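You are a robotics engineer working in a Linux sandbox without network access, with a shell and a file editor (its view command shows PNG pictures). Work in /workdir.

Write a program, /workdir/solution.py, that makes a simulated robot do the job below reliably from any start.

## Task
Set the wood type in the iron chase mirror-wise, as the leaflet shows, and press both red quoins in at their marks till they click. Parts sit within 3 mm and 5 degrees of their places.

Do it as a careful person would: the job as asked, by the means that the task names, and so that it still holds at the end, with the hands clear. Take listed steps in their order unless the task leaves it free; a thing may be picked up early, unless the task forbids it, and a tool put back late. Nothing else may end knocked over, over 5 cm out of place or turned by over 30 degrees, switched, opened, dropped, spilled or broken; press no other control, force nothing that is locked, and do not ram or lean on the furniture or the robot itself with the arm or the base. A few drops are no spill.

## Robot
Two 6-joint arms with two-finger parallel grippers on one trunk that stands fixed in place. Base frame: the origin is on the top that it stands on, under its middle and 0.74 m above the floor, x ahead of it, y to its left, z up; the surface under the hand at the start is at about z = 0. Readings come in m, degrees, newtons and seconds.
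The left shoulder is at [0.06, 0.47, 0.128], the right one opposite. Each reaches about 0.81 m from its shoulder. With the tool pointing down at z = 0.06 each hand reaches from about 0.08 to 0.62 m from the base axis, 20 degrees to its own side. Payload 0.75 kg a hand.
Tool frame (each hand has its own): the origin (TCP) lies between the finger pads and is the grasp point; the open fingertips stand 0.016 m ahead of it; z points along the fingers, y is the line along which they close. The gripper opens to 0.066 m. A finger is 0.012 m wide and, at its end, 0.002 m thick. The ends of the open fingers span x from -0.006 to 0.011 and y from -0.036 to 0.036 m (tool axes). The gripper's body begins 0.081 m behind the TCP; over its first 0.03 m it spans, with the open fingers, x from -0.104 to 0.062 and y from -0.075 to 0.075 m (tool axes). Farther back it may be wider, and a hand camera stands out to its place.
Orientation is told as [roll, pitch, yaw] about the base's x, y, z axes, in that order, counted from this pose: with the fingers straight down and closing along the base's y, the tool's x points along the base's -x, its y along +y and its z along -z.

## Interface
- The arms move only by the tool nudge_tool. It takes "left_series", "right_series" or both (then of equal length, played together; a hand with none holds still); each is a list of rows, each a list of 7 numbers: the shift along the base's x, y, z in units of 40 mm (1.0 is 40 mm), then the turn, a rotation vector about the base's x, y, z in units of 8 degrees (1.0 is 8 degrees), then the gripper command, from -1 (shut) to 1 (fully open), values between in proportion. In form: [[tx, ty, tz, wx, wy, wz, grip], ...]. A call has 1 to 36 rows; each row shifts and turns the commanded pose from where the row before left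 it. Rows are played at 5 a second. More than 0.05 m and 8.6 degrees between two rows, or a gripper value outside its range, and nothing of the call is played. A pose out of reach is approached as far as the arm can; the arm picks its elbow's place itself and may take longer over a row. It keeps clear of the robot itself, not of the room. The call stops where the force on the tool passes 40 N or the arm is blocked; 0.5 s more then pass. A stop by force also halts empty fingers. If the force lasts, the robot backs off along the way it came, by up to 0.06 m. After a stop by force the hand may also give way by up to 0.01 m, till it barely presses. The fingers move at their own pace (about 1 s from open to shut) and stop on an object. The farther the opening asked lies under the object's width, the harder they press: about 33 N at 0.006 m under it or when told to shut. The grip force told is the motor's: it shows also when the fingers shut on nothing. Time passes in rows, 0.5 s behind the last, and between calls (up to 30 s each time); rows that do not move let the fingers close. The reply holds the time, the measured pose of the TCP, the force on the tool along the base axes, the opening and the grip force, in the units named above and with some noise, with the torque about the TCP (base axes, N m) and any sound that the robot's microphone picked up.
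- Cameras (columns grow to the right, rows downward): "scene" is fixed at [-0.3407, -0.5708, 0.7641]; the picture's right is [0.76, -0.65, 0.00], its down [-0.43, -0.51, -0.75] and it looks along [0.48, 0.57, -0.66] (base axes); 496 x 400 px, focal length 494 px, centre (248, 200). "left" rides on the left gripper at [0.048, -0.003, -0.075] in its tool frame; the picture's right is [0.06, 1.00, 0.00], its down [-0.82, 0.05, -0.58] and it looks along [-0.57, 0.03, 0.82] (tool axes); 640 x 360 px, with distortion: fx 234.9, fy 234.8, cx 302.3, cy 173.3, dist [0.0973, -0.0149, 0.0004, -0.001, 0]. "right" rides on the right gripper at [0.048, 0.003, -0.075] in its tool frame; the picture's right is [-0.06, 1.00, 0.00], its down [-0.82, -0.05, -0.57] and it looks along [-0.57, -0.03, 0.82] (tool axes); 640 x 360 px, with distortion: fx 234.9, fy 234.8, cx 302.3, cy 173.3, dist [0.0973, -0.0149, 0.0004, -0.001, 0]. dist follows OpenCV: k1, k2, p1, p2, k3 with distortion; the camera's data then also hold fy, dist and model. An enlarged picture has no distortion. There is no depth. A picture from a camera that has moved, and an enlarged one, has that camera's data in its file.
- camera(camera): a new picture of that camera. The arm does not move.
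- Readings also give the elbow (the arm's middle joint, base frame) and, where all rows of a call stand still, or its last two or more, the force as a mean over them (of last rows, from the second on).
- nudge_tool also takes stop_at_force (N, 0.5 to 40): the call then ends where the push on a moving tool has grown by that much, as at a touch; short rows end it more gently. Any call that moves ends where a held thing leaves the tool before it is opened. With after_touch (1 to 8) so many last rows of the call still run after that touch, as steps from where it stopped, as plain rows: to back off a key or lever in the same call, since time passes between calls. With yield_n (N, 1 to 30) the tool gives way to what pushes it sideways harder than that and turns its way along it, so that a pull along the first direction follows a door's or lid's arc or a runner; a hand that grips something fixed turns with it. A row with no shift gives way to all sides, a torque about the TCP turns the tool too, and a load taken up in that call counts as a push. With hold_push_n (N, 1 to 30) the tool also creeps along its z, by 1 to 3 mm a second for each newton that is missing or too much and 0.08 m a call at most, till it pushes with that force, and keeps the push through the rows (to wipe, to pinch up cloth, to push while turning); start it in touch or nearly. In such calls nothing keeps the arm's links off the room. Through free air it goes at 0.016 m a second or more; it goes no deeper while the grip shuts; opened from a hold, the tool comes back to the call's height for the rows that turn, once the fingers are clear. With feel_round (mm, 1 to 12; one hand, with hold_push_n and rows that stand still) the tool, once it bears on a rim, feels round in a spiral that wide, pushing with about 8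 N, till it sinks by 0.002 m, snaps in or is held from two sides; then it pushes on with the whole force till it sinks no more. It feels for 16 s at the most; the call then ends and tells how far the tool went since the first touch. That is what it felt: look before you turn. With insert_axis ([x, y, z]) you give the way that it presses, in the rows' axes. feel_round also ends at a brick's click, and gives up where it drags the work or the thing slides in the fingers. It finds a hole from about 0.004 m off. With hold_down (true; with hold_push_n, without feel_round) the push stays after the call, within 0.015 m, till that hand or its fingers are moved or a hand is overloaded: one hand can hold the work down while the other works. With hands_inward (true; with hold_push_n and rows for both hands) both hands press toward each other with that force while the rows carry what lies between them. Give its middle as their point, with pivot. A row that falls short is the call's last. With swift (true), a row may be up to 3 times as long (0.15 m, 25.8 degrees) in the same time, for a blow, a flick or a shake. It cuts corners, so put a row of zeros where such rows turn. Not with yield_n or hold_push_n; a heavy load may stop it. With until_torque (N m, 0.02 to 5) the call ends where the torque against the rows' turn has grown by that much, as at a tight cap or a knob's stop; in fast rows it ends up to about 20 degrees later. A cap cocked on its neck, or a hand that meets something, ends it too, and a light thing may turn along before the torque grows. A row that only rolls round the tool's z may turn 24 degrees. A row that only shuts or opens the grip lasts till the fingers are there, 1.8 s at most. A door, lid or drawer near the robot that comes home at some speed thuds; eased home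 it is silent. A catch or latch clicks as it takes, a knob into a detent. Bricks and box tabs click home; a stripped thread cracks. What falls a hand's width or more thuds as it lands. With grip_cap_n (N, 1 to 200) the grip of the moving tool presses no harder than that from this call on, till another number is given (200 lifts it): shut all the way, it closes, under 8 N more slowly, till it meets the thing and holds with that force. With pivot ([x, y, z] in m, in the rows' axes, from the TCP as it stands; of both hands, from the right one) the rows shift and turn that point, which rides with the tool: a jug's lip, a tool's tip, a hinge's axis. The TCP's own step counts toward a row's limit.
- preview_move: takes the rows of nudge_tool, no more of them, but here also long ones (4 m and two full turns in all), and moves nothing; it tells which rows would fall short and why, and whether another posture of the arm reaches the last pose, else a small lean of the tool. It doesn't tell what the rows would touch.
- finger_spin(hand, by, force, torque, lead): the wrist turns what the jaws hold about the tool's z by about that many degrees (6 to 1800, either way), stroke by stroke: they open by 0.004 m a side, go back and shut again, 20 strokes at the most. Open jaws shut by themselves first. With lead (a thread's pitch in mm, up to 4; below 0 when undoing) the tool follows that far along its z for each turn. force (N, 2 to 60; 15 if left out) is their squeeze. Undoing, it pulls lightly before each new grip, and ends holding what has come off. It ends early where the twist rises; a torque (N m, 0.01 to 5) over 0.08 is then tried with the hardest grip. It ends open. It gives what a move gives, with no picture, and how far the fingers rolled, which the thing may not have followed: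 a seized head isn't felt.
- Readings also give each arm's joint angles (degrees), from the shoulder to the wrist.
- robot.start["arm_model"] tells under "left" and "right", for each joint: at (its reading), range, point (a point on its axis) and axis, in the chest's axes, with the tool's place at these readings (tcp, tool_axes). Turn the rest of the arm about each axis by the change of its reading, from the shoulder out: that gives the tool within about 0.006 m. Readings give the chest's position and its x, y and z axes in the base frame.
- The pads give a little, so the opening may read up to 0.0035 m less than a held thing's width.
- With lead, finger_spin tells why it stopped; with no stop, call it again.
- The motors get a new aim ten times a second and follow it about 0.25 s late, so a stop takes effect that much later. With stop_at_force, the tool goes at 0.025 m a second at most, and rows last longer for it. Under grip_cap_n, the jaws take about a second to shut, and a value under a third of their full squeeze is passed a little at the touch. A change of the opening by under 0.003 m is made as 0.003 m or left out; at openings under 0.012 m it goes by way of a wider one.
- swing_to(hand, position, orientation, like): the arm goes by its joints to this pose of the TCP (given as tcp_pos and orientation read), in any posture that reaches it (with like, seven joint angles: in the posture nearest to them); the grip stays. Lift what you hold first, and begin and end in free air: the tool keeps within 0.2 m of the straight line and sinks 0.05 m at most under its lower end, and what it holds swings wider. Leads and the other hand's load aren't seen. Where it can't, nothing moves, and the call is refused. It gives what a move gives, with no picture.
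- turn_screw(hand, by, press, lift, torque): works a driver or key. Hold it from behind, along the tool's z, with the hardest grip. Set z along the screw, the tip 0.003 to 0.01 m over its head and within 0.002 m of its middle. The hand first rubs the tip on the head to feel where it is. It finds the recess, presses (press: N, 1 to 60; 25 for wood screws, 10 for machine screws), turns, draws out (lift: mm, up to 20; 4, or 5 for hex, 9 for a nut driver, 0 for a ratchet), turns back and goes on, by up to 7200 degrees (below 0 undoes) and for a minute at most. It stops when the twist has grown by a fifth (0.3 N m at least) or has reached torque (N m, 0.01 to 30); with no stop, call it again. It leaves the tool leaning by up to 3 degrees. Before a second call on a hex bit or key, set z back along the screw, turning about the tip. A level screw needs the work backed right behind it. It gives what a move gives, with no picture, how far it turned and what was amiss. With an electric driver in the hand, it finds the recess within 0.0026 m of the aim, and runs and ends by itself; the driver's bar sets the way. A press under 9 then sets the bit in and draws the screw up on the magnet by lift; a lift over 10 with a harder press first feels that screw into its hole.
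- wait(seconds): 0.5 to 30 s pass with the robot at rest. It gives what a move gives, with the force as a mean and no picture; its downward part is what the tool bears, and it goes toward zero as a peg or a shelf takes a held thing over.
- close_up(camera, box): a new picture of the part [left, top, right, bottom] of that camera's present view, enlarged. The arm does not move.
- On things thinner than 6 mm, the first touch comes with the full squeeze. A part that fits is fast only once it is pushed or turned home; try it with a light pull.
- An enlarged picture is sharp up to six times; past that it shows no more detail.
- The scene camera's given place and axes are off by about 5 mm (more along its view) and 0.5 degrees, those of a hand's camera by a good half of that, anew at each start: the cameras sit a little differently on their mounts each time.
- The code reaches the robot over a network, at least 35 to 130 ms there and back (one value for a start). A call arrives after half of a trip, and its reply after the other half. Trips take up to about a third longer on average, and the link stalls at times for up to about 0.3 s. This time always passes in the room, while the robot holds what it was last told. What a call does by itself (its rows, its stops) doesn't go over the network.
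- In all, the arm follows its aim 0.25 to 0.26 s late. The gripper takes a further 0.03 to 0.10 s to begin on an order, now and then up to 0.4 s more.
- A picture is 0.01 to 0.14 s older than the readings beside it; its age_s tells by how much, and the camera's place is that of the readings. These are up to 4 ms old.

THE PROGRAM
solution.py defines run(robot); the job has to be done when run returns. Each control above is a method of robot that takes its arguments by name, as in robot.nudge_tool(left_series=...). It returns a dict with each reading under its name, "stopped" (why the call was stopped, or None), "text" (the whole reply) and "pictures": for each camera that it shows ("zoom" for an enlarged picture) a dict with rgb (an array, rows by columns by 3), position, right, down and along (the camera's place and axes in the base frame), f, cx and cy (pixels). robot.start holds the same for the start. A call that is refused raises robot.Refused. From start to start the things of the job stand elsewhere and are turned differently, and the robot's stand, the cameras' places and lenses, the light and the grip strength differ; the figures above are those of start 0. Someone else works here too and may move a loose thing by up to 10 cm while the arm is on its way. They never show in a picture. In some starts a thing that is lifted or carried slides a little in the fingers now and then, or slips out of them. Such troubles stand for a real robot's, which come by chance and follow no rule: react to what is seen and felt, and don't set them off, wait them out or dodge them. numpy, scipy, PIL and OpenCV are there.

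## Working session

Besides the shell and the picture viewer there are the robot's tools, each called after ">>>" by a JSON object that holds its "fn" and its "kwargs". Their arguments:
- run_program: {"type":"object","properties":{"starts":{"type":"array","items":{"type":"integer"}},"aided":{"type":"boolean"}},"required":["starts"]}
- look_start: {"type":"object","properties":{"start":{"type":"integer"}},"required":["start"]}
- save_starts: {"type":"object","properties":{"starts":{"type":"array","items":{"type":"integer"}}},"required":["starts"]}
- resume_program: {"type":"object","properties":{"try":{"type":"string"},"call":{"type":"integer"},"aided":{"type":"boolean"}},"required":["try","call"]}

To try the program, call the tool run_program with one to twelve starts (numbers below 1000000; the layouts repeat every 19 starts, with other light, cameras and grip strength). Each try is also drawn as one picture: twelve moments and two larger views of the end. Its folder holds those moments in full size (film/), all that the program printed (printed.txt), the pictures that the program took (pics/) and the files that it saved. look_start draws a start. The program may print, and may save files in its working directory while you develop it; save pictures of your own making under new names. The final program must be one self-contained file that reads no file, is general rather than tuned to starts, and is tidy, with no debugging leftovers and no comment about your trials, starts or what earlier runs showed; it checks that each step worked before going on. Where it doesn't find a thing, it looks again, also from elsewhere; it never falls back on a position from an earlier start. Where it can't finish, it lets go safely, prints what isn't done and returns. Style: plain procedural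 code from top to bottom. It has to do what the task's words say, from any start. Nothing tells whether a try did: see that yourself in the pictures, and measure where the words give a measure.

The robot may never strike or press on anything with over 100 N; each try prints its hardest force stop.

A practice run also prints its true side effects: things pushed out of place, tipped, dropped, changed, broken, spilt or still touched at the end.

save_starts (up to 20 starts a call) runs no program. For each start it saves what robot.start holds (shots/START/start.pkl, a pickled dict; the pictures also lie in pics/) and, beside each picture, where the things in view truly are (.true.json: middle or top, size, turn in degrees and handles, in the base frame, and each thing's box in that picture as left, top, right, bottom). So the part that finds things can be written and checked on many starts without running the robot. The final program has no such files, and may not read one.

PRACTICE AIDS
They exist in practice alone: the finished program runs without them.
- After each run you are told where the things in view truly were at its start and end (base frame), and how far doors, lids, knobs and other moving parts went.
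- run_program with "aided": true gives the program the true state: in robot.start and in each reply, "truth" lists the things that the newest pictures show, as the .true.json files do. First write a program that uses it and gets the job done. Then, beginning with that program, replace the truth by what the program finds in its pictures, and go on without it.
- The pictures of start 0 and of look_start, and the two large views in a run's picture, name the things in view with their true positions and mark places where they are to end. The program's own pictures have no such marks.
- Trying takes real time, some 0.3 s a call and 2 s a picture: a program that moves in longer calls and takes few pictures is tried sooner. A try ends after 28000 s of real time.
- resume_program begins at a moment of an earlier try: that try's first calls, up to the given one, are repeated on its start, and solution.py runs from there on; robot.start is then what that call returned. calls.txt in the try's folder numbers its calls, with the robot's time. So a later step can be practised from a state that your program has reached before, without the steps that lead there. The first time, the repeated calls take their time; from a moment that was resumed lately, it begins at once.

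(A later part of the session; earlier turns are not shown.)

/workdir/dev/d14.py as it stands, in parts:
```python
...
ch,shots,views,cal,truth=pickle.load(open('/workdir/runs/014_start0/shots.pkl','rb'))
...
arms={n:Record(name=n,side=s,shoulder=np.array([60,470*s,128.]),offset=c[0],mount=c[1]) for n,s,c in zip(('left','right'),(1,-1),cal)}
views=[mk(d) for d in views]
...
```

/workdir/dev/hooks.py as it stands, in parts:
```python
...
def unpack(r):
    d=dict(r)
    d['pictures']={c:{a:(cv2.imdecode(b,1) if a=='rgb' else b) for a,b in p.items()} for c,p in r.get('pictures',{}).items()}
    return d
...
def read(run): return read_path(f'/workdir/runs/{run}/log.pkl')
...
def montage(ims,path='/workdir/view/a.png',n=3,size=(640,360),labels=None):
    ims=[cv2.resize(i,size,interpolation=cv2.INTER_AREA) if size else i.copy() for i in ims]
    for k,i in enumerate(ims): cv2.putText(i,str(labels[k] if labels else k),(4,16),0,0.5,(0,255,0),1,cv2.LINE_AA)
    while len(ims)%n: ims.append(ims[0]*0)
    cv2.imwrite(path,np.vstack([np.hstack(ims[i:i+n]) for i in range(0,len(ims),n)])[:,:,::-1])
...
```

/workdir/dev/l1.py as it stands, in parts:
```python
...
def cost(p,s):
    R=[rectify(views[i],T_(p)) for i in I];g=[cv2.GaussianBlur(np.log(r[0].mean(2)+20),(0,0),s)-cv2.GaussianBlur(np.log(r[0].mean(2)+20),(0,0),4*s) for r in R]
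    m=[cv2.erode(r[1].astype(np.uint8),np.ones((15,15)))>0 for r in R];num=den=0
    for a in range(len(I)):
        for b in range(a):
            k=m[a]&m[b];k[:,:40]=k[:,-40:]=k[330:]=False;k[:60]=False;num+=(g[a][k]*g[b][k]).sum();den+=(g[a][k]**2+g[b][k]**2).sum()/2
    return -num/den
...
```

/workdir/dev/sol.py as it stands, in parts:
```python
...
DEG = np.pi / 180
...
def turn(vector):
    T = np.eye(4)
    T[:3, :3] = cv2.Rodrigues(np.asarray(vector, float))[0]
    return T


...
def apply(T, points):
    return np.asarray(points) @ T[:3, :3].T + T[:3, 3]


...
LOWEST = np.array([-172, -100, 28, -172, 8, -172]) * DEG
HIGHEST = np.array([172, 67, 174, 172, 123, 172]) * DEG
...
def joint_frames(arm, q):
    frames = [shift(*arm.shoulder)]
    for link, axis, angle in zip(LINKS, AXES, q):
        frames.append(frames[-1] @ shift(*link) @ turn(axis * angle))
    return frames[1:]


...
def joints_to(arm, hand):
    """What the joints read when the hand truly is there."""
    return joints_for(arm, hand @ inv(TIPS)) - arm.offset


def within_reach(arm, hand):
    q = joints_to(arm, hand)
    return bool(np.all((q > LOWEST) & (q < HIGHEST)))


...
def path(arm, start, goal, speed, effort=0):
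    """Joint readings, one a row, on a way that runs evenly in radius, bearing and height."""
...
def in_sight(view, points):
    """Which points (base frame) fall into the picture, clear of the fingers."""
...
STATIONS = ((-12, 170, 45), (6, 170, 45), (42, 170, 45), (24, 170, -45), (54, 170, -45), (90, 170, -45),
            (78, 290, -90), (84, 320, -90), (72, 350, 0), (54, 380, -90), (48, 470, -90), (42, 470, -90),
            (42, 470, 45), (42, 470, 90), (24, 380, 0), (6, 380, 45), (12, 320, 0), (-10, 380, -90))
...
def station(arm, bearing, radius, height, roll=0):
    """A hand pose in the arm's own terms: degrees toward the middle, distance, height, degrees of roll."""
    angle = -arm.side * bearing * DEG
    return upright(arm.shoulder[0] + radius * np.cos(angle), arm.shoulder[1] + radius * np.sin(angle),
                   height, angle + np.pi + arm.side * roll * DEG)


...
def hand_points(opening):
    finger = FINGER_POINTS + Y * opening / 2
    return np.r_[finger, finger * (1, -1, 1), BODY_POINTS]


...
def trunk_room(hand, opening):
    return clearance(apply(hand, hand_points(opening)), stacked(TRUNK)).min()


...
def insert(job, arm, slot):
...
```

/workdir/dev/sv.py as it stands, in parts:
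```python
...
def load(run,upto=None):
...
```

```bash
cd /workdir; ls dev runs; cat dev/build.sh; echo ----; cat dev/t4.py; echo ----; cat dev/t5.py; echo ----; cat dev/cov2.py; echo ----; cat dev/lg.sh; echo ---; cat dev/dbg.py
```

```text
dev:
__pycache__
an1.py
an2.py
an3.py
an4.py
b5.pkl
b6.pkl
band.py
band2.py
build.sh
bundle.py
bundle2.py
c1.py
c2.py
c3.py
c4.py
c5.py
c6.py
cases.py
chasefit.py
cov.py
cov2.py
cs.py
d14.py
dbg.py
dn.py
e1.py
f1.pkl
f1.py
f2.pkl
f2.py
f3.py
f4.py
f5.py
f6.py
f7.py
finger.py
finger2.py
fits5.pkl
g1.pkl
g1.py
g2.pkl
g2.py
g3.pkl
g3.py
g4.py
grid.py
hooks.py
j13.pkl
kinfit.py
l1.py
lf.py
lg.sh
lib0.py
m1.py
masks.pkl
mf.py
mont.py
old13.py
p1.py
p2.py
p3.py
pic.py
rd.py
sol.py
st1.py
st2.py
st3.py
st4.py
stiff.py
sv.py
t1.py
t2.py
t3.py
t4.py
t5.py
t6.py
vis.py

runs:
002_start1
003_start0
004_start0
005_start0
006_start0
007_start0
007_start1
008_start0
009_start0
010_start0
010_start20
011_start0
012_start0
013_start10
013_start12
013_start3
013_start5
013_start9
014_start0
014_start15
015_start0
015_start1
016_start0
016_start1
017_start0
017_start1
017_start2
017_start3
018_start10
018_start11
018_start12
018_start13
018_start2
018_start3
018_start4
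018_start5
018_start6
018_start7
018_start8
018_start9
019_start0
019_start1
019_start2
019_start3
020_start2
021_start0
021_start1
021_start3
021_start4
021_start5
021_start6
021_start7
021_start8
022_start0
022_start3
023_start1
023_start10
023_start11
023_start12
023_start13
023_start14
023_start4
023_start5
023_start7
023_start9
024_start9
025_start106
025_start16
025_start17
025_start18
025_start21
025_start34
025_start38
025_start41
025_start44
025_start46
#!/bin/bash
# build.sh [tail file]: joins the sources; with a tail file the result is a development build
cd /workdir; cat src/[a-y]_*.py > dev/sol.py
if [ -n "$1" ]; then cat dev/sol.py $1 > solution.py; else grep -vE '^\s+(note|trace|tell)\(' dev/sol.py > solution.py; fi
python3 -m py_compile solution.py
----


import sys; sys.path.insert(0,'/workdir/dev')
import hooks, dbg
dbg.attach(globals())
----


import sys; sys.path.insert(0,'/workdir/dev')
import hooks, dbg
def after_resume(job):
    sounds=[]
    for a in job.arms: a.sounds=sounds
    slots=job.stages[1].slots
    for force in (2.5,4,5.5,7,9,12):
        for slot in (slots if force==2.5 else [slots[0],slots[4],slots[5]]):
            print('force',force,slot.kind.name)
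            push_home(job,[slot],force,LEAN)
            slot.part.pose = shift(*job.chase[:3, 0] * shortfall(job, slot)) @ slot.part.pose
            arm=min(job.arms,key=lambda a:a.opening)
            set_jaws(arm,OPEN)
            if not measure_close(job,arm,slot.part): print('GONE');return
LEAN=23
dbg.attach(globals(), resume=lambda robot: '/workdir/runs/019_start2/jobs/0478.pkl')
----
from d14 import *
import glob,json
v0=views[2];arm=v0.arm
P=np.array([t['centre'] for k in range(19) for f in glob.glob(f'/workdir/shots/{k}/pics/*.true.json') for t in (lambda d:d if isinstance(d,list) else d.get('things',list(d.values())[0]))(json.load(open(f))) if 'centre' in t])*1000
x,y=np.meshgrid(np.arange(-30,580,10.),np.arange(-640,641,10.));G=np.stack([x,y,0*x+15],-1)
ring=np.array([(27*np.cos(a),27*np.sin(a),z) for a in np.arange(8)*np.pi/4 for z in (-15,8)])
def cover(st):
    n=np.zeros(x.shape)
    for side in (1,-1):
        a=arms['left' if side>0 else 'right'];v=Record(**vars(views[2 if side>0 else 16]))
        for b,r,h,roll,lean in st:
            H=station(a,b,r,h,roll)@turn(Y*lean*DEG);v.camera=H@a.mount
            if not within_reach(a,H): print('unreach',b,r)
            n+=in_sight(v,G[:,:,None]+ring).all(-1)&(np.hypot(x-v.camera[0,3],y-v.camera[1,3])<0.85*v.camera[2,3])
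    return n

roi=(x<=540)&(abs(y)<=590)&(np.hypot(x-60,abs(y)-470)>120)&(np.hypot(x,y)>70)&(x>=-20)
a=arms['left'];C=[];M=[]
for r in range(170,500,30):
    for b in range(-30,116,6):
        for roll in (-90,-45,0,45,90):
            H=station(a,b,r,180,roll)
            if H[0,3]>480 or np.hypot(*H[:2,3])<170 or not within_reach(a,H) or (r<200 and abs(roll)>50): continue
            v=Record(**vars(v0));v.camera=H@a.mount
            near=roi&(np.hypot(x-v.camera[0,3],y-v.camera[1,3])<0.8*v.camera[2,3]);m=np.zeros(x.shape,np.int8)
            m[near]=in_sight(v,G[near][:,None]+ring).all(-1);C.append((b,r,180,roll,0));M.append((m+m[::-1])[:65][roi[:65]])
M=np.array(M);cost=np.array([10,1.5,.2]+[0]*60);sel=[]
for it in range(80):
    if len(sel)==18: sel.pop(0)
    n=M[sel].sum(0);sel.append(int(cost[n+M].sum(1).argmin()))
new=sorted(C[i] for i in sel);print([(b,r,o) for b,r,h,o,l in new]);n=M[sel].sum(0);print((n==0).mean(),(n==1).mean())
old=new
ims=[]
for st in (new,):
    n=cover(st);im=np.zeros(n.shape+(3,),np.uint8);im[n==1]=(120,120,0);im[n>1]=(0,130,0)
    im=cv2.resize(np.ascontiguousarray(im.transpose(1,0,2)[::-1,::-1]),None,fx=7,fy=7,interpolation=0)
    for p in P: cv2.circle(im,(int((645-p[1])*.7),int((575-p[0])*.7)),2,(255,255,255),-1)
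    ims.append(im)
hooks.montage(ims,n=1,size=None)
----
#!/bin/bash
# lg.sh run from to
awk -v a=$2 -v b=$3 '{n=substr($1,2,length($1)-2)+0; if(n>=a&&n<=b) print}' /workdir/runs/$1/dbg.txt | sed 's/     / /; s/letter //; s/share //; s/strain/st/' | cut -c1-${4:-135}
---
"""Development logging: wraps run() and gives note/trace/tell."""
import hooks,numpy as np,cv2,types,pickle,time,os,traceback,builtins
def save(G,job,path):
    class P(pickle.Pickler):
        def persistent_id(s,o):
            if isinstance(o,(hooks.Recorder,hooks.Replay)): return 'robot'
            if isinstance(o,Exception): return 'view'
            if isinstance(o,types.SimpleNamespace):
                if hasattr(o,'turns'): return o.name
                if hasattr(o,'tones') or hasattr(o,'hit'): return 'view'
    job.n=job.arms[0].robot.n
    with open(path,'wb') as f: P(f).dump((job,[(a.lens.focal,a.lens.centre,a.lens.dist) for a in job.arms]))
def restore(G,path,robot):
    kinds={k.name:k for k in G['KINDS']}
    class U(pickle.Unpickler):
        def persistent_load(s,i): return robot if i=='robot' else None if i=='view' else kinds[i]
    job,lenses=U(open(path,'rb')).load();job.views=[]
    for a,(f,c,d) in zip(job.arms,lenses): a.lens=types.SimpleNamespace(focal=f,centre=c,dist=d,rgb=np.zeros((360,640,3),np.uint8))
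    return job
def attach(G,replay=None,resume=None):
    S=types.SimpleNamespace(**G);DEG=G['DEG'];st=types.SimpleNamespace(robot=None,t0=time.time(),f=None,job=None,im=None,key=None)
    def log(*a):
        print('[%d]'%st.robot.n,*a,file=st.f or None,flush=True)
    def six(T): return ' '.join('%.1f'%v for v in G['untwist'](T)/(1,1,1,DEG,DEG,DEG))
    def note(what,part,found,view,extra=None):
        s='%s %s share %.2f n %d strain %.1f'%(what,found.kind.name if hasattr(found,'kind') else '',found.share,len(found.marks),found.strain)
        if hasattr(found,'lead'): s+=' lead %.0f'%found.lead
        if what=='grip': s+=' | moved '+six(G['inv'](view.hand)@found.pose@view.arm.load.grip)+' | grip '+six(G['inv'](found.pose)@view.hand)+' w %.1f'%view.arm.width
        elif what=='chase': s+=' | '+six(G['inv'](st.job.chase)@found.pose)
        elif extra is not None: s+=' | '+six(extra)
        else: s+=' | '+six(found.pose)
        log('   ',s)
        if st.f:
            os.makedirs('fit',exist_ok=True)
            key=(st.robot.n,id(view));st.im=hooks.draw(S,view,found,im=st.im if st.key==key else None,k=1280/view.rgb.shape[1]*0.625,mask=False);st.key=key
            cv2.imwrite('fit/%04d_%s.jpg'%(st.robot.n,what),st.im[:,:,::-1])
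            job=st.job
            others=G['in_the_way'](job,part) if what in('identify','second','place') else G['solids_of'](job.parts) if what=='chase' else []
            pickle.dump(dict(what=what,n=st.robot.n,kind=found.kind.name if hasattr(found,'kind') else '',pose=found.pose,share=found.share,camera=view.camera,hand=view.hand,mount=view.arm.mount,width=view.arm.width,others=others,arm=view.arm.name),st.cases);st.cases.flush()
    def trace(what,T,arm=None):
        r=st.robot.last;log('   ',what,six(T),*([r.get(arm.name+'_wrist_force'),[l for l in r['text'].split('\n') if 'click' in l or 'sound' in l or 'hear' in l]] if arm else []))
    def tell(part,step):
        log(part.kind.name,six(part.pose),step.arm.name,'cost %.1f'%step.cost,'grip',six(step.grip),'' if step.rest is None else 'via '+six(step.rest.pose),'t %.0f'%(time.time()-st.t0))
    def pr(*a):
        builtins.print('[%d]'%st.robot.n,*a)
        if st.f: log('!!',*a)
    G.update(job_chase=lambda arm: st.job.chase,note=note,trace=trace,tell=tell,print=pr)
    def tinit(s,*a): Exception.__init__(s,*a);pr('Trouble:',*a)
    G['Trouble'].__init__=tinit
    gb=G['get_bearings']
    def get_bearings(job):
        st.job=job;gb(job)
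        if st.f: pickle.dump(dict(chase=job.chase,leaflet=job.leaflet,arms={a.name:(a.mount,a.offset) for a in job.arms},parts=[(p.kind.name,p.pose) for p in job.parts],n=st.robot.n),open('bearings.pkl','wb'))
        log('chase',six(job.chase),[np.round(a.offset/DEG,1) for a in job.arms],len(job.sightings))
        log([(p.kind.name.replace('letter ',''),*np.round(p.pose[:2,3]).astype(int).tolist()) for p in job.parts])
    G['get_bearings']=get_bearings
    ns=G['next_step']
    def next_step(job):
        st.job=job
        if st.f:
            os.makedirs('jobs',exist_ok=True);save(G,job,'jobs/%04d.pkl'%st.robot.n)
        return ns(job)
    G['next_step']=next_step
    run0=G['run']
    def run(robot):
        if replay: st.robot=robot
        else: st.robot=hooks.Recorder(robot);st.f=open('dbg.txt','w');st.cases=open('cases.pkl','wb')
        try:
            if resume:
                job=st.job=restore(G,resume(robot),st.robot);st.robot.n=job.n
                (G.get('after_resume') or G['set_forme'])(job)
            else: run0(st.robot)
            for stage in st.job.stages:
                log('END',' | '.join('%s %s'%(s.kind.name.replace('letter ',''),'-' if s.part is None else ' '.join('%.1f'%v for v in (G['untwist'](G['inv'](s.home)@G['place_of'](st.job,s.part))/(1,1,1,DEG,DEG,DEG))[[1,0,2,5]])) for s in stage.slots))
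        except hooks.End as e: pr('cut off',e)
        except Exception:
            traceback.print_exc();log(traceback.format_exc())
    G['run']=run
    return st
```

```bash
cd /workdir; cat dev/d14.py; cat dev/hooks.py | head -120; ls runs/025_start34; tail -5 runs/025_start34/calls.txt; cat runs/025_start34/printed.txt
```

```text
import pickle,sys
sys.path.insert(0,'/workdir/dev')
import hooks,numpy as np,cv2
import sol as S
from sol import *
ch,shots,views,cal,truth=pickle.load(open('/workdir/runs/014_start0/shots.pkl','rb'))
def mk(d):
    v=Record(**d); v.smooth=cv2.GaussianBlur(v.rgb.astype(np.float32),(0,0),0.7); return v
shots=[(t,k,mk(d)) for t,k,d in shots]
arms={n:Record(name=n,side=s,shoulder=np.array([60,470*s,128.]),offset=c[0],mount=c[1]) for n,s,c in zip(('left','right'),(1,-1),cal)}
views=[mk(d) for d in views]
for v in views:
    v.arm=arms[v.arm]; v.hand=hand_at(v.arm,v.q); v.camera=v.hand@v.arm.mount
for _,_,v in shots: v.arm=arms[v.arm]
import pickle, numpy as np, cv2, time
np.set_printoptions(precision=2,suppress=True,linewidth=200)
def pack(r):
    d=dict(r)
    d['pictures']={c:{a:(cv2.imencode('.png',b)[1] if a=='rgb' else b) for a,b in p.items()} for c,p in r.get('pictures',{}).items()}
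    return d
def unpack(r):
    d=dict(r)
    d['pictures']={c:{a:(cv2.imdecode(b,1) if a=='rgb' else b) for a,b in p.items()} for c,p in r.get('pictures',{}).items()}
    return d
LIMIT=[1400,9000]
class Recorder:
    def __init__(s,robot):
        s.robot=robot;s.start=robot.start;s.Refused=robot.Refused;s.f=open('log.pkl','wb');s.n=0;s.last=robot.start;s.t0=time.time()
        pickle.dump(('start',{},pack(robot.start)),s.f)
    def __getattr__(s,name):
        if name.startswith('__'): raise AttributeError(name)
        def call(**k):
            if s.n>LIMIT[0] or time.time()-s.t0>LIMIT[1]: raise End('limit')
            r=getattr(s.robot,name)(**k);s.n+=1;s.last=r;pickle.dump((name,k,pack(r)),s.f);s.f.flush();return r
        return call
def read(run): return read_path(f'/workdir/runs/{run}/log.pkl')
def read_path(p):
    out=[]
    with open(p,'rb') as f:
        while True:
            try: out.append(pickle.load(f))
            except Exception: return out
class End(BaseException): pass
class Replay:
    class Refused(Exception): pass
    def __init__(s,run,strict=False):
        s.L=read(run);s.n=0;s.start=s.last=unpack(s.L[0][2]);s.strict=strict
    def __getattr__(s,name):
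        if name.startswith('__'): raise AttributeError(name)
        def call(**k):
            s.n+=1
            if s.n>=len(s.L): raise End('log over')
            if s.L[s.n][0]!=name: raise End(f'diverged at {s.n}: {name} / {s.L[s.n][0]}')
            s.last=unpack(s.L[s.n][2]);return s.last
        return call
def montage(ims,path='/workdir/view/a.png',n=3,size=(640,360),labels=None):
    ims=[cv2.resize(i,size,interpolation=cv2.INTER_AREA) if size else i.copy() for i in ims]
    for k,i in enumerate(ims): cv2.putText(i,str(labels[k] if labels else k),(4,16),0,0.5,(0,255,0),1,cv2.LINE_AA)
    while len(ims)%n: ims.append(ims[0]*0)
    cv2.imwrite(path,np.vstack([np.hstack(ims[i:i+n]) for i in range(0,len(ims),n)])[:,:,::-1])
def draw(S,view,found,im=None,k=1,mask=True):
    if im is None:
        im=((view.rgb/255.)**0.7*255).astype(np.uint8)
        if mask:
            cs,_=cv2.findContours(view.covered.astype(np.uint8),cv2.RETR_LIST,cv2.CHAIN_APPROX_NONE);cv2.drawContours(im,cs,-1,(0,120,255),1)
        im=cv2.resize(im,None,fx=k,fy=k,interpolation=cv2.INTER_CUBIC)
    if found is None or not len(found.marks): return im
    uv=S.project(view,S.apply(S.inv(view.camera)@found.pose,found.marks[:,0]))
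    for i,p in enumerate(uv):
        c=(0,255,255) if not hasattr(found,'hit') else (0,255,0) if found.hit[i]>0.4 else (255,0,0)
        cv2.circle(im,tuple(np.round(((p+.5)*k-.5)*8).astype(int).tolist()),7,c,-1,cv2.LINE_AA,3)
    return im
calls.txt
cases.pkl
dbg.txt
film
film.png
log.pkl
pics
printed.txt
solution.py
41 72.6 s nudge_tool
42 72.7 s camera
43 75.3 s nudge_tool
44 75.5 s camera
45 76.8 s nudge_tool
[15] Trouble: the left arm was stopped: stopped in row 4 (left hand): the arm was blocked (upper arm on something outside); the commanded pose is now the measured one
[30] Trouble: the left arm was stopped: stopped in row 4 (left hand): the arm was blocked (upper arm on something outside); the commanded pose is now the measured one
[45] Trouble: the left arm was stopped: stopped in row 4 (left hand): the arm was blocked (upper arm on something outside); the commanded pose is now the measured one
[45] Not done, no part is set: the left arm was stopped: stopped in row 4 (left hand): the arm was blocked (upper arm on something outside); the commanded pose is now the measured one.
```

View /workdir/runs/025_start34/film.png

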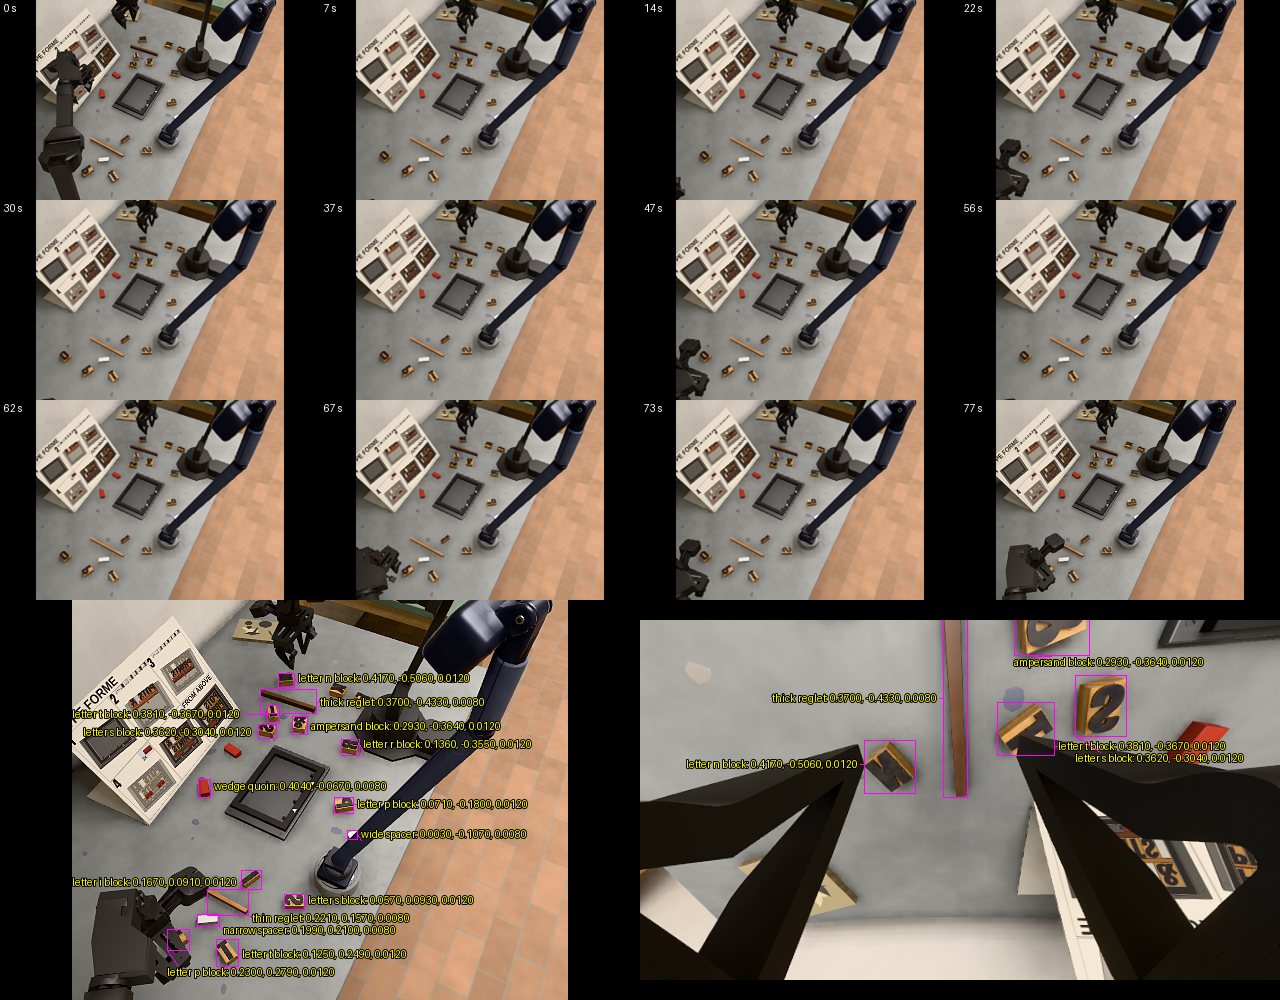

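```bash
cd /workdir; cat dev/pic.py; python3 - <<'E'
import sys; sys.path.insert(0,'dev')
import hooks
L=hooks.read('025_start34')
ims=[];lab=[]
for n,(name,k,r) in enumerate(L[:16]):
    r=hooks.unpack(r)
    if name in('camera','start'):
        for c,p in r['pictures'].items():
            if c=='left': ims.append(p['rgb']);lab.append(n)
    print(n,name,r.get('left_tcp_pos'),r.get('left_elbow'))
hooks.montage(ims,labels=lab,n=3,size=(426,240))
E
```

```text
import sys;sys.path.insert(0,'/workdir/dev');import hooks,numpy as np
ims=[];labs=[]
for a in sys.argv[1:]:
    if '_' in a: L=hooks.read(a);continue
    n=int(a)
    while not L[n][2].get('pictures'): n+=1
    ims.append(((list(hooks.unpack(L[n][2])['pictures'].values())[0]['rgb']/255)**.75*255).astype(np.uint8));labs.append(n)
hooks.montage(ims,n=min(3,len(ims)),size=(560,315),labels=labs)
0 start [0.3465, 0.0744, 0.2146] [0.1753, 0.3111, 0.3628]
1 nudge_tool [0.3431, 0.4467, 0.1765] [0.046, 0.471, 0.434]
2 camera None None
3 nudge_tool [0.3431, 0.4467, 0.1765] [0.046, 0.471, 0.434]
4 camera None None
5 nudge_tool [0.2254, 0.5057, 0.1977] [-0.0689, 0.44, 0.404]
6 camera None None
7 nudge_tool [0.2333, 0.4554, 0.1971] [-0.0662, 0.48, 0.4059]
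8 camera None None
9 nudge_tool [0.1904, 0.3571, 0.1964] [-0.035, 0.553, 0.4069]
10 camera None None
11 nudge_tool [0.2166, 0.3972, 0.1958] [-0.0561, 0.5229, 0.4058]
12 camera None None
13 nudge_tool [0.1582, 0.3284, 0.1983] [-0.0121, 0.574, 0.4071]
14 camera None None
15 nudge_tool [0.1562, 0.3271, 0.1982] [-0.011, 0.575, 0.4061]
```

View /workdir/view/a.png

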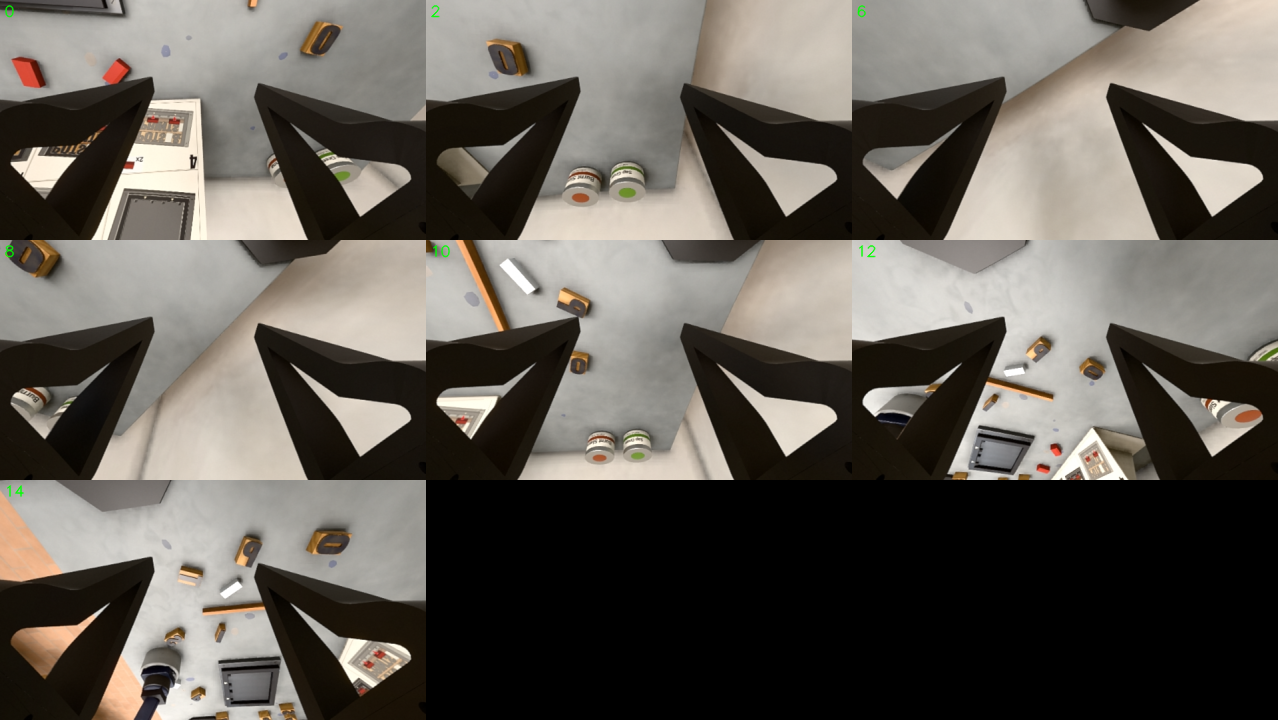

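```bash
cd /workdir; cp -r src src_v4; cat > dev/cov3.py <<'E'
import sys;sys.path.insert(0,'/workdir/dev')
from d14 import *
import glob,json
v0=views[2];a=arms['left'];a.offset=a.offset*0;arms['right'].offset=a.offset
P=np.array([t['centre'] for k in range(19) for f in glob.glob(f'/workdir/shots/{k}/pics/*.true.json') for t in (lambda d:d if isinstance(d,list) else d.get('things',list(d.values())[0]))(json.load(open(f))) if 'centre' in t])*1000
x,y=np.meshgrid(np.arange(-30,580,10.),np.arange(-640,641,10.));G=np.stack([x,y,0*x+15],-1)
ring=np.array([(27*np.cos(a),27*np.sin(a),z) for a in np.arange(8)*np.pi/4 for z in (-15,8)])
def pose(a,b,r,roll,lean): 
    H=station(a,b,r,180,roll); return H@turn(Y*lean*DEG)
def cover(st):
    n=np.zeros(x.shape)
    for side in (1,-1):
        a=arms['left' if side>0 else 'right'];v=Record(**vars(views[2 if side>0 else 16]))
        for b,r,roll,lean in st:
            H=pose(a,b,r,roll,lean);v.camera=H@a.mount
            n+=in_sight(v,G[:,:,None]+ring).all(-1)&(np.hypot(x-v.camera[0,3],y-v.camera[1,3])<0.85*v.camera[2,3])
    return n
def outer(a,H):
    q=joints_to(a,H);return joint_frames(a,q)[2][1,3],apply(H,hand_points(66))[:,1].max()
roi=(x<=540)&(abs(y)<=590)&(np.hypot(x-60,abs(y)-470)>120)&(np.hypot(x,y)>70)&(x>=-20)
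if __name__=='__main__':
  for b,r,o in STATIONS: print((b,r,o),np.round(outer(a,pose(a,b,r,o,0))))
  LE=eval(sys.argv[1]);N=int(sys.argv[2]);C=[];M=[]
  for r in range(170,500,30):
    for b in range(-30,116,6):
        for roll in (-90,-45,0,45,90):
          for lean in LE:
            H=pose(a,b,r,roll,lean)
            if H[0,3]>480 or np.hypot(*H[:2,3])<170 or not within_reach(a,H) or (r<200 and abs(roll)>50): continue
            e,h=outer(a,H)
            if e>530 or h>568: continue
            v=Record(**vars(v0));v.camera=H@a.mount
            near=roi&(np.hypot(x-v.camera[0,3],y-v.camera[1,3])<0.8*v.camera[2,3]);m=np.zeros(x.shape,np.int8)
            m[near]=in_sight(v,G[near][:,None]+ring).all(-1);C.append((b,r,roll,lean));M.append((m+m[::-1])[:65][roi[:65]])
  M=np.array(M);cost=np.array([10,1.5,.2]+[0]*60);sel=[]
  for it in range(100):
    if len(sel)==N: sel.pop(0)
    n=M[sel].sum(0);sel.append(int(cost[n+M].sum(1).argmin()))
  new=sorted(C[i] for i in sel);print(new);n=M[sel].sum(0);print((n==0).mean(),(n==1).mean())
  ims=[]
  for st in ([(*s,0) for s in STATIONS],new):
    n=cover(st);im=np.zeros(n.shape+(3,),np.uint8);im[n==1]=(120,120,0);im[n>1]=(0,130,0)
    im=cv2.resize(np.ascontiguousarray(im.transpose(1,0,2)[::-1,::-1]),None,fx=7,fy=7,interpolation=0)
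    for p in P: cv2.circle(im,(int((645-p[1])*.7),int((575-p[0])*.7)),2,(255,255,255),-1)
    ims.append(im)
  hooks.montage(ims,n=1,size=None)
E
time python3 dev/cov3.py "(0,)" 18
```

```text
(-12, 170, 45) [442. 606.]
(6, 170, 45) [481. 534.]
(42, 170, 45) [554. 433.]
(24, 170, -45) [523. 478.]
(54, 170, -45) [574. 410.]
(90, 170, -45) [597. 371.]
(78, 290, -90) [477. 265.]
(84, 320, -90) [448. 229.]
(72, 350, 0) [417. 215.]
(54, 380, -90) [404. 238.]
(48, 470, -90) [343. 193.]
(42, 470, -90) [355. 225.]
(42, 470, 45) [355. 232.]
(42, 470, 90) [357. 248.]
(24, 380, 0) [436. 394.]
(6, 380, 45) [462. 512.]
(12, 320, 0) [465. 482.]
(-10, 380, -90) [483. 613.]
[(-6, 170, -45, 0), (0, 170, 45, 0), (6, 260, 45, 0), (6, 350, 45, 0), (6, 410, 90, 0), (24, 170, -45, 0), (24, 230, -45, 0), (24, 320, -45, 0), (36, 410, 45, 0), (36, 440, 0, 0), (42, 470, -90, 0), (48, 470, -90, 0), (54, 410, -90, 0), (66, 260, -45, 0), (72, 470, -90, 0), (90, 260, 90, 0), (102, 290, 90, 0), (114, 320, 90, 0)]
0.0145368492224476 0.18492224475997296
real	0m3.728s
user	0m3.388s
sys	0m0.499s
```

View /workdir/view/a.png

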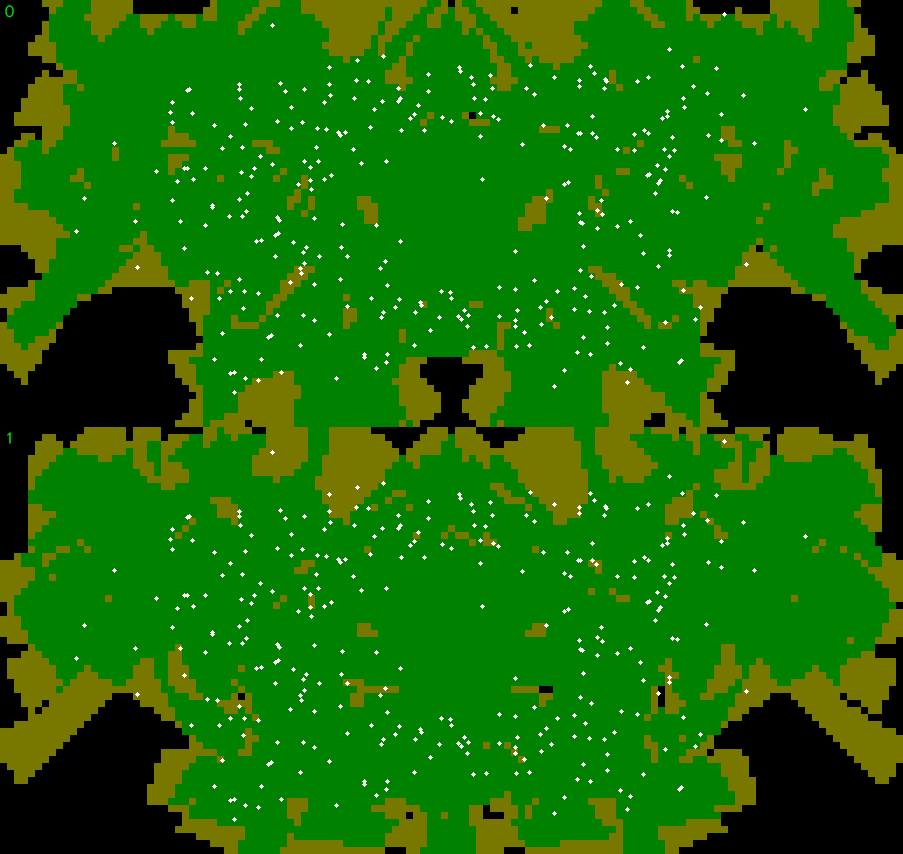

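```bash
cd /workdir; sed -i 's/for b in range(-30,116,6)/for b in range(-30,97,6)/' dev/cov3.py; time python3 dev/cov3.py "(0,15,-15)" 18 | tail -2
```

```text
[(6, 200, 45, -15), (6, 230, 45, -15), (6, 290, 45, -15), (6, 350, 45, -15), (6, 380, 45, -15), (18, 440, -45, -15), (24, 170, 0, -15), (30, 410, 90, -15), (36, 410, 0, -15), (42, 410, -90, -15), (48, 470, -90, -15), (48, 470, 0, -15), (60, 170, 0, -15), (72, 410, -45, -15), (78, 200, -45, -15), (78, 260, -45, -15), (96, 200, 45, -15), (96, 230, 90, -15)]
0.005747126436781609 0.02129817444219067
real	0m7.085s
user	0m6.372s
sys	0m0.920s
```

View /workdir/view/a.png

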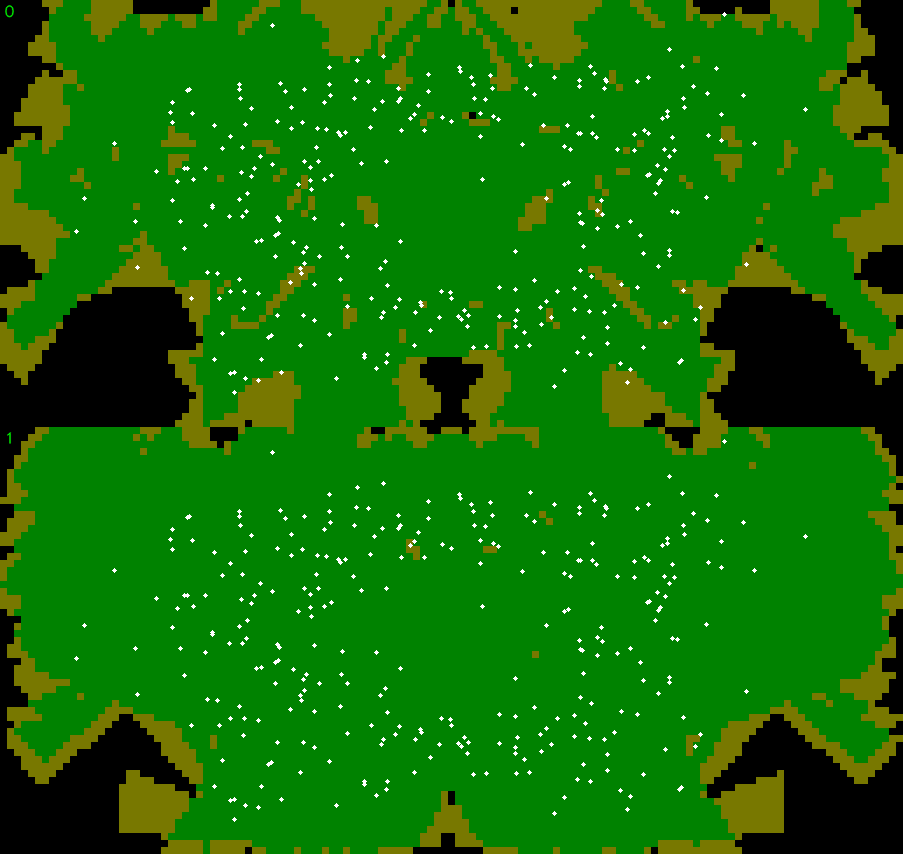

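```bash
cd /workdir; python3 - <<'E'
import re
s=open('dev/cov3.py').read()
s=s.replace("if e>530 or h>568: continue","q=joints_to(a,H)\n            if e>525 or h>565 or ((q<LOWEST+7*DEG)|(q>HIGHEST-7*DEG)).any() or trunk_room(H,66)<45: continue")
s=s.replace("M=np.array(M);cost","""keep=[(*s,0) for s in STATIONS if outer(a,pose(a,*s,0))[0]<530 and outer(a,pose(a,*s,0))[1]<568]
  base=0
  for st in keep:
    v=Record(**vars(v0));v.camera=pose(a,*st)@a.mount
    near=roi&(np.hypot(x-v.camera[0,3],y-v.camera[1,3])<0.8*v.camera[2,3]);m=np.zeros(x.shape,np.int8)
    m[near]=in_sight(v,G[near][:,None]+ring).all(-1);base=base+(m+m[::-1])[:65][roi[:65]]
  N-=len(keep)
  M=np.array(M);cost""")
s=s.replace("n=M[sel].sum(0)","n=base+M[sel].sum(0)").replace("sorted(C[i] for i in sel)","sorted([C[i] for i in sel]+keep)")
open('dev/cov3.py','w').write(s)
E
python3 dev/cov3.py "(-20,)" 18 | tail -2
```

```text
[(-6, 410, -90, -20), (6, 170, 45, 0), (6, 290, 45, -20), (6, 380, 45, 0), (12, 320, 0, 0), (24, 170, -45, 0), (24, 170, 0, -20), (24, 380, 0, 0), (42, 470, -90, 0), (42, 470, 45, 0), (42, 470, 90, 0), (48, 470, -90, 0), (54, 170, 0, -20), (54, 380, -90, 0), (72, 350, 0, 0), (78, 290, -90, 0), (84, 320, -90, 0), (96, 230, 90, -20)]
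0.0074374577417173765 0.09567275185936444
```

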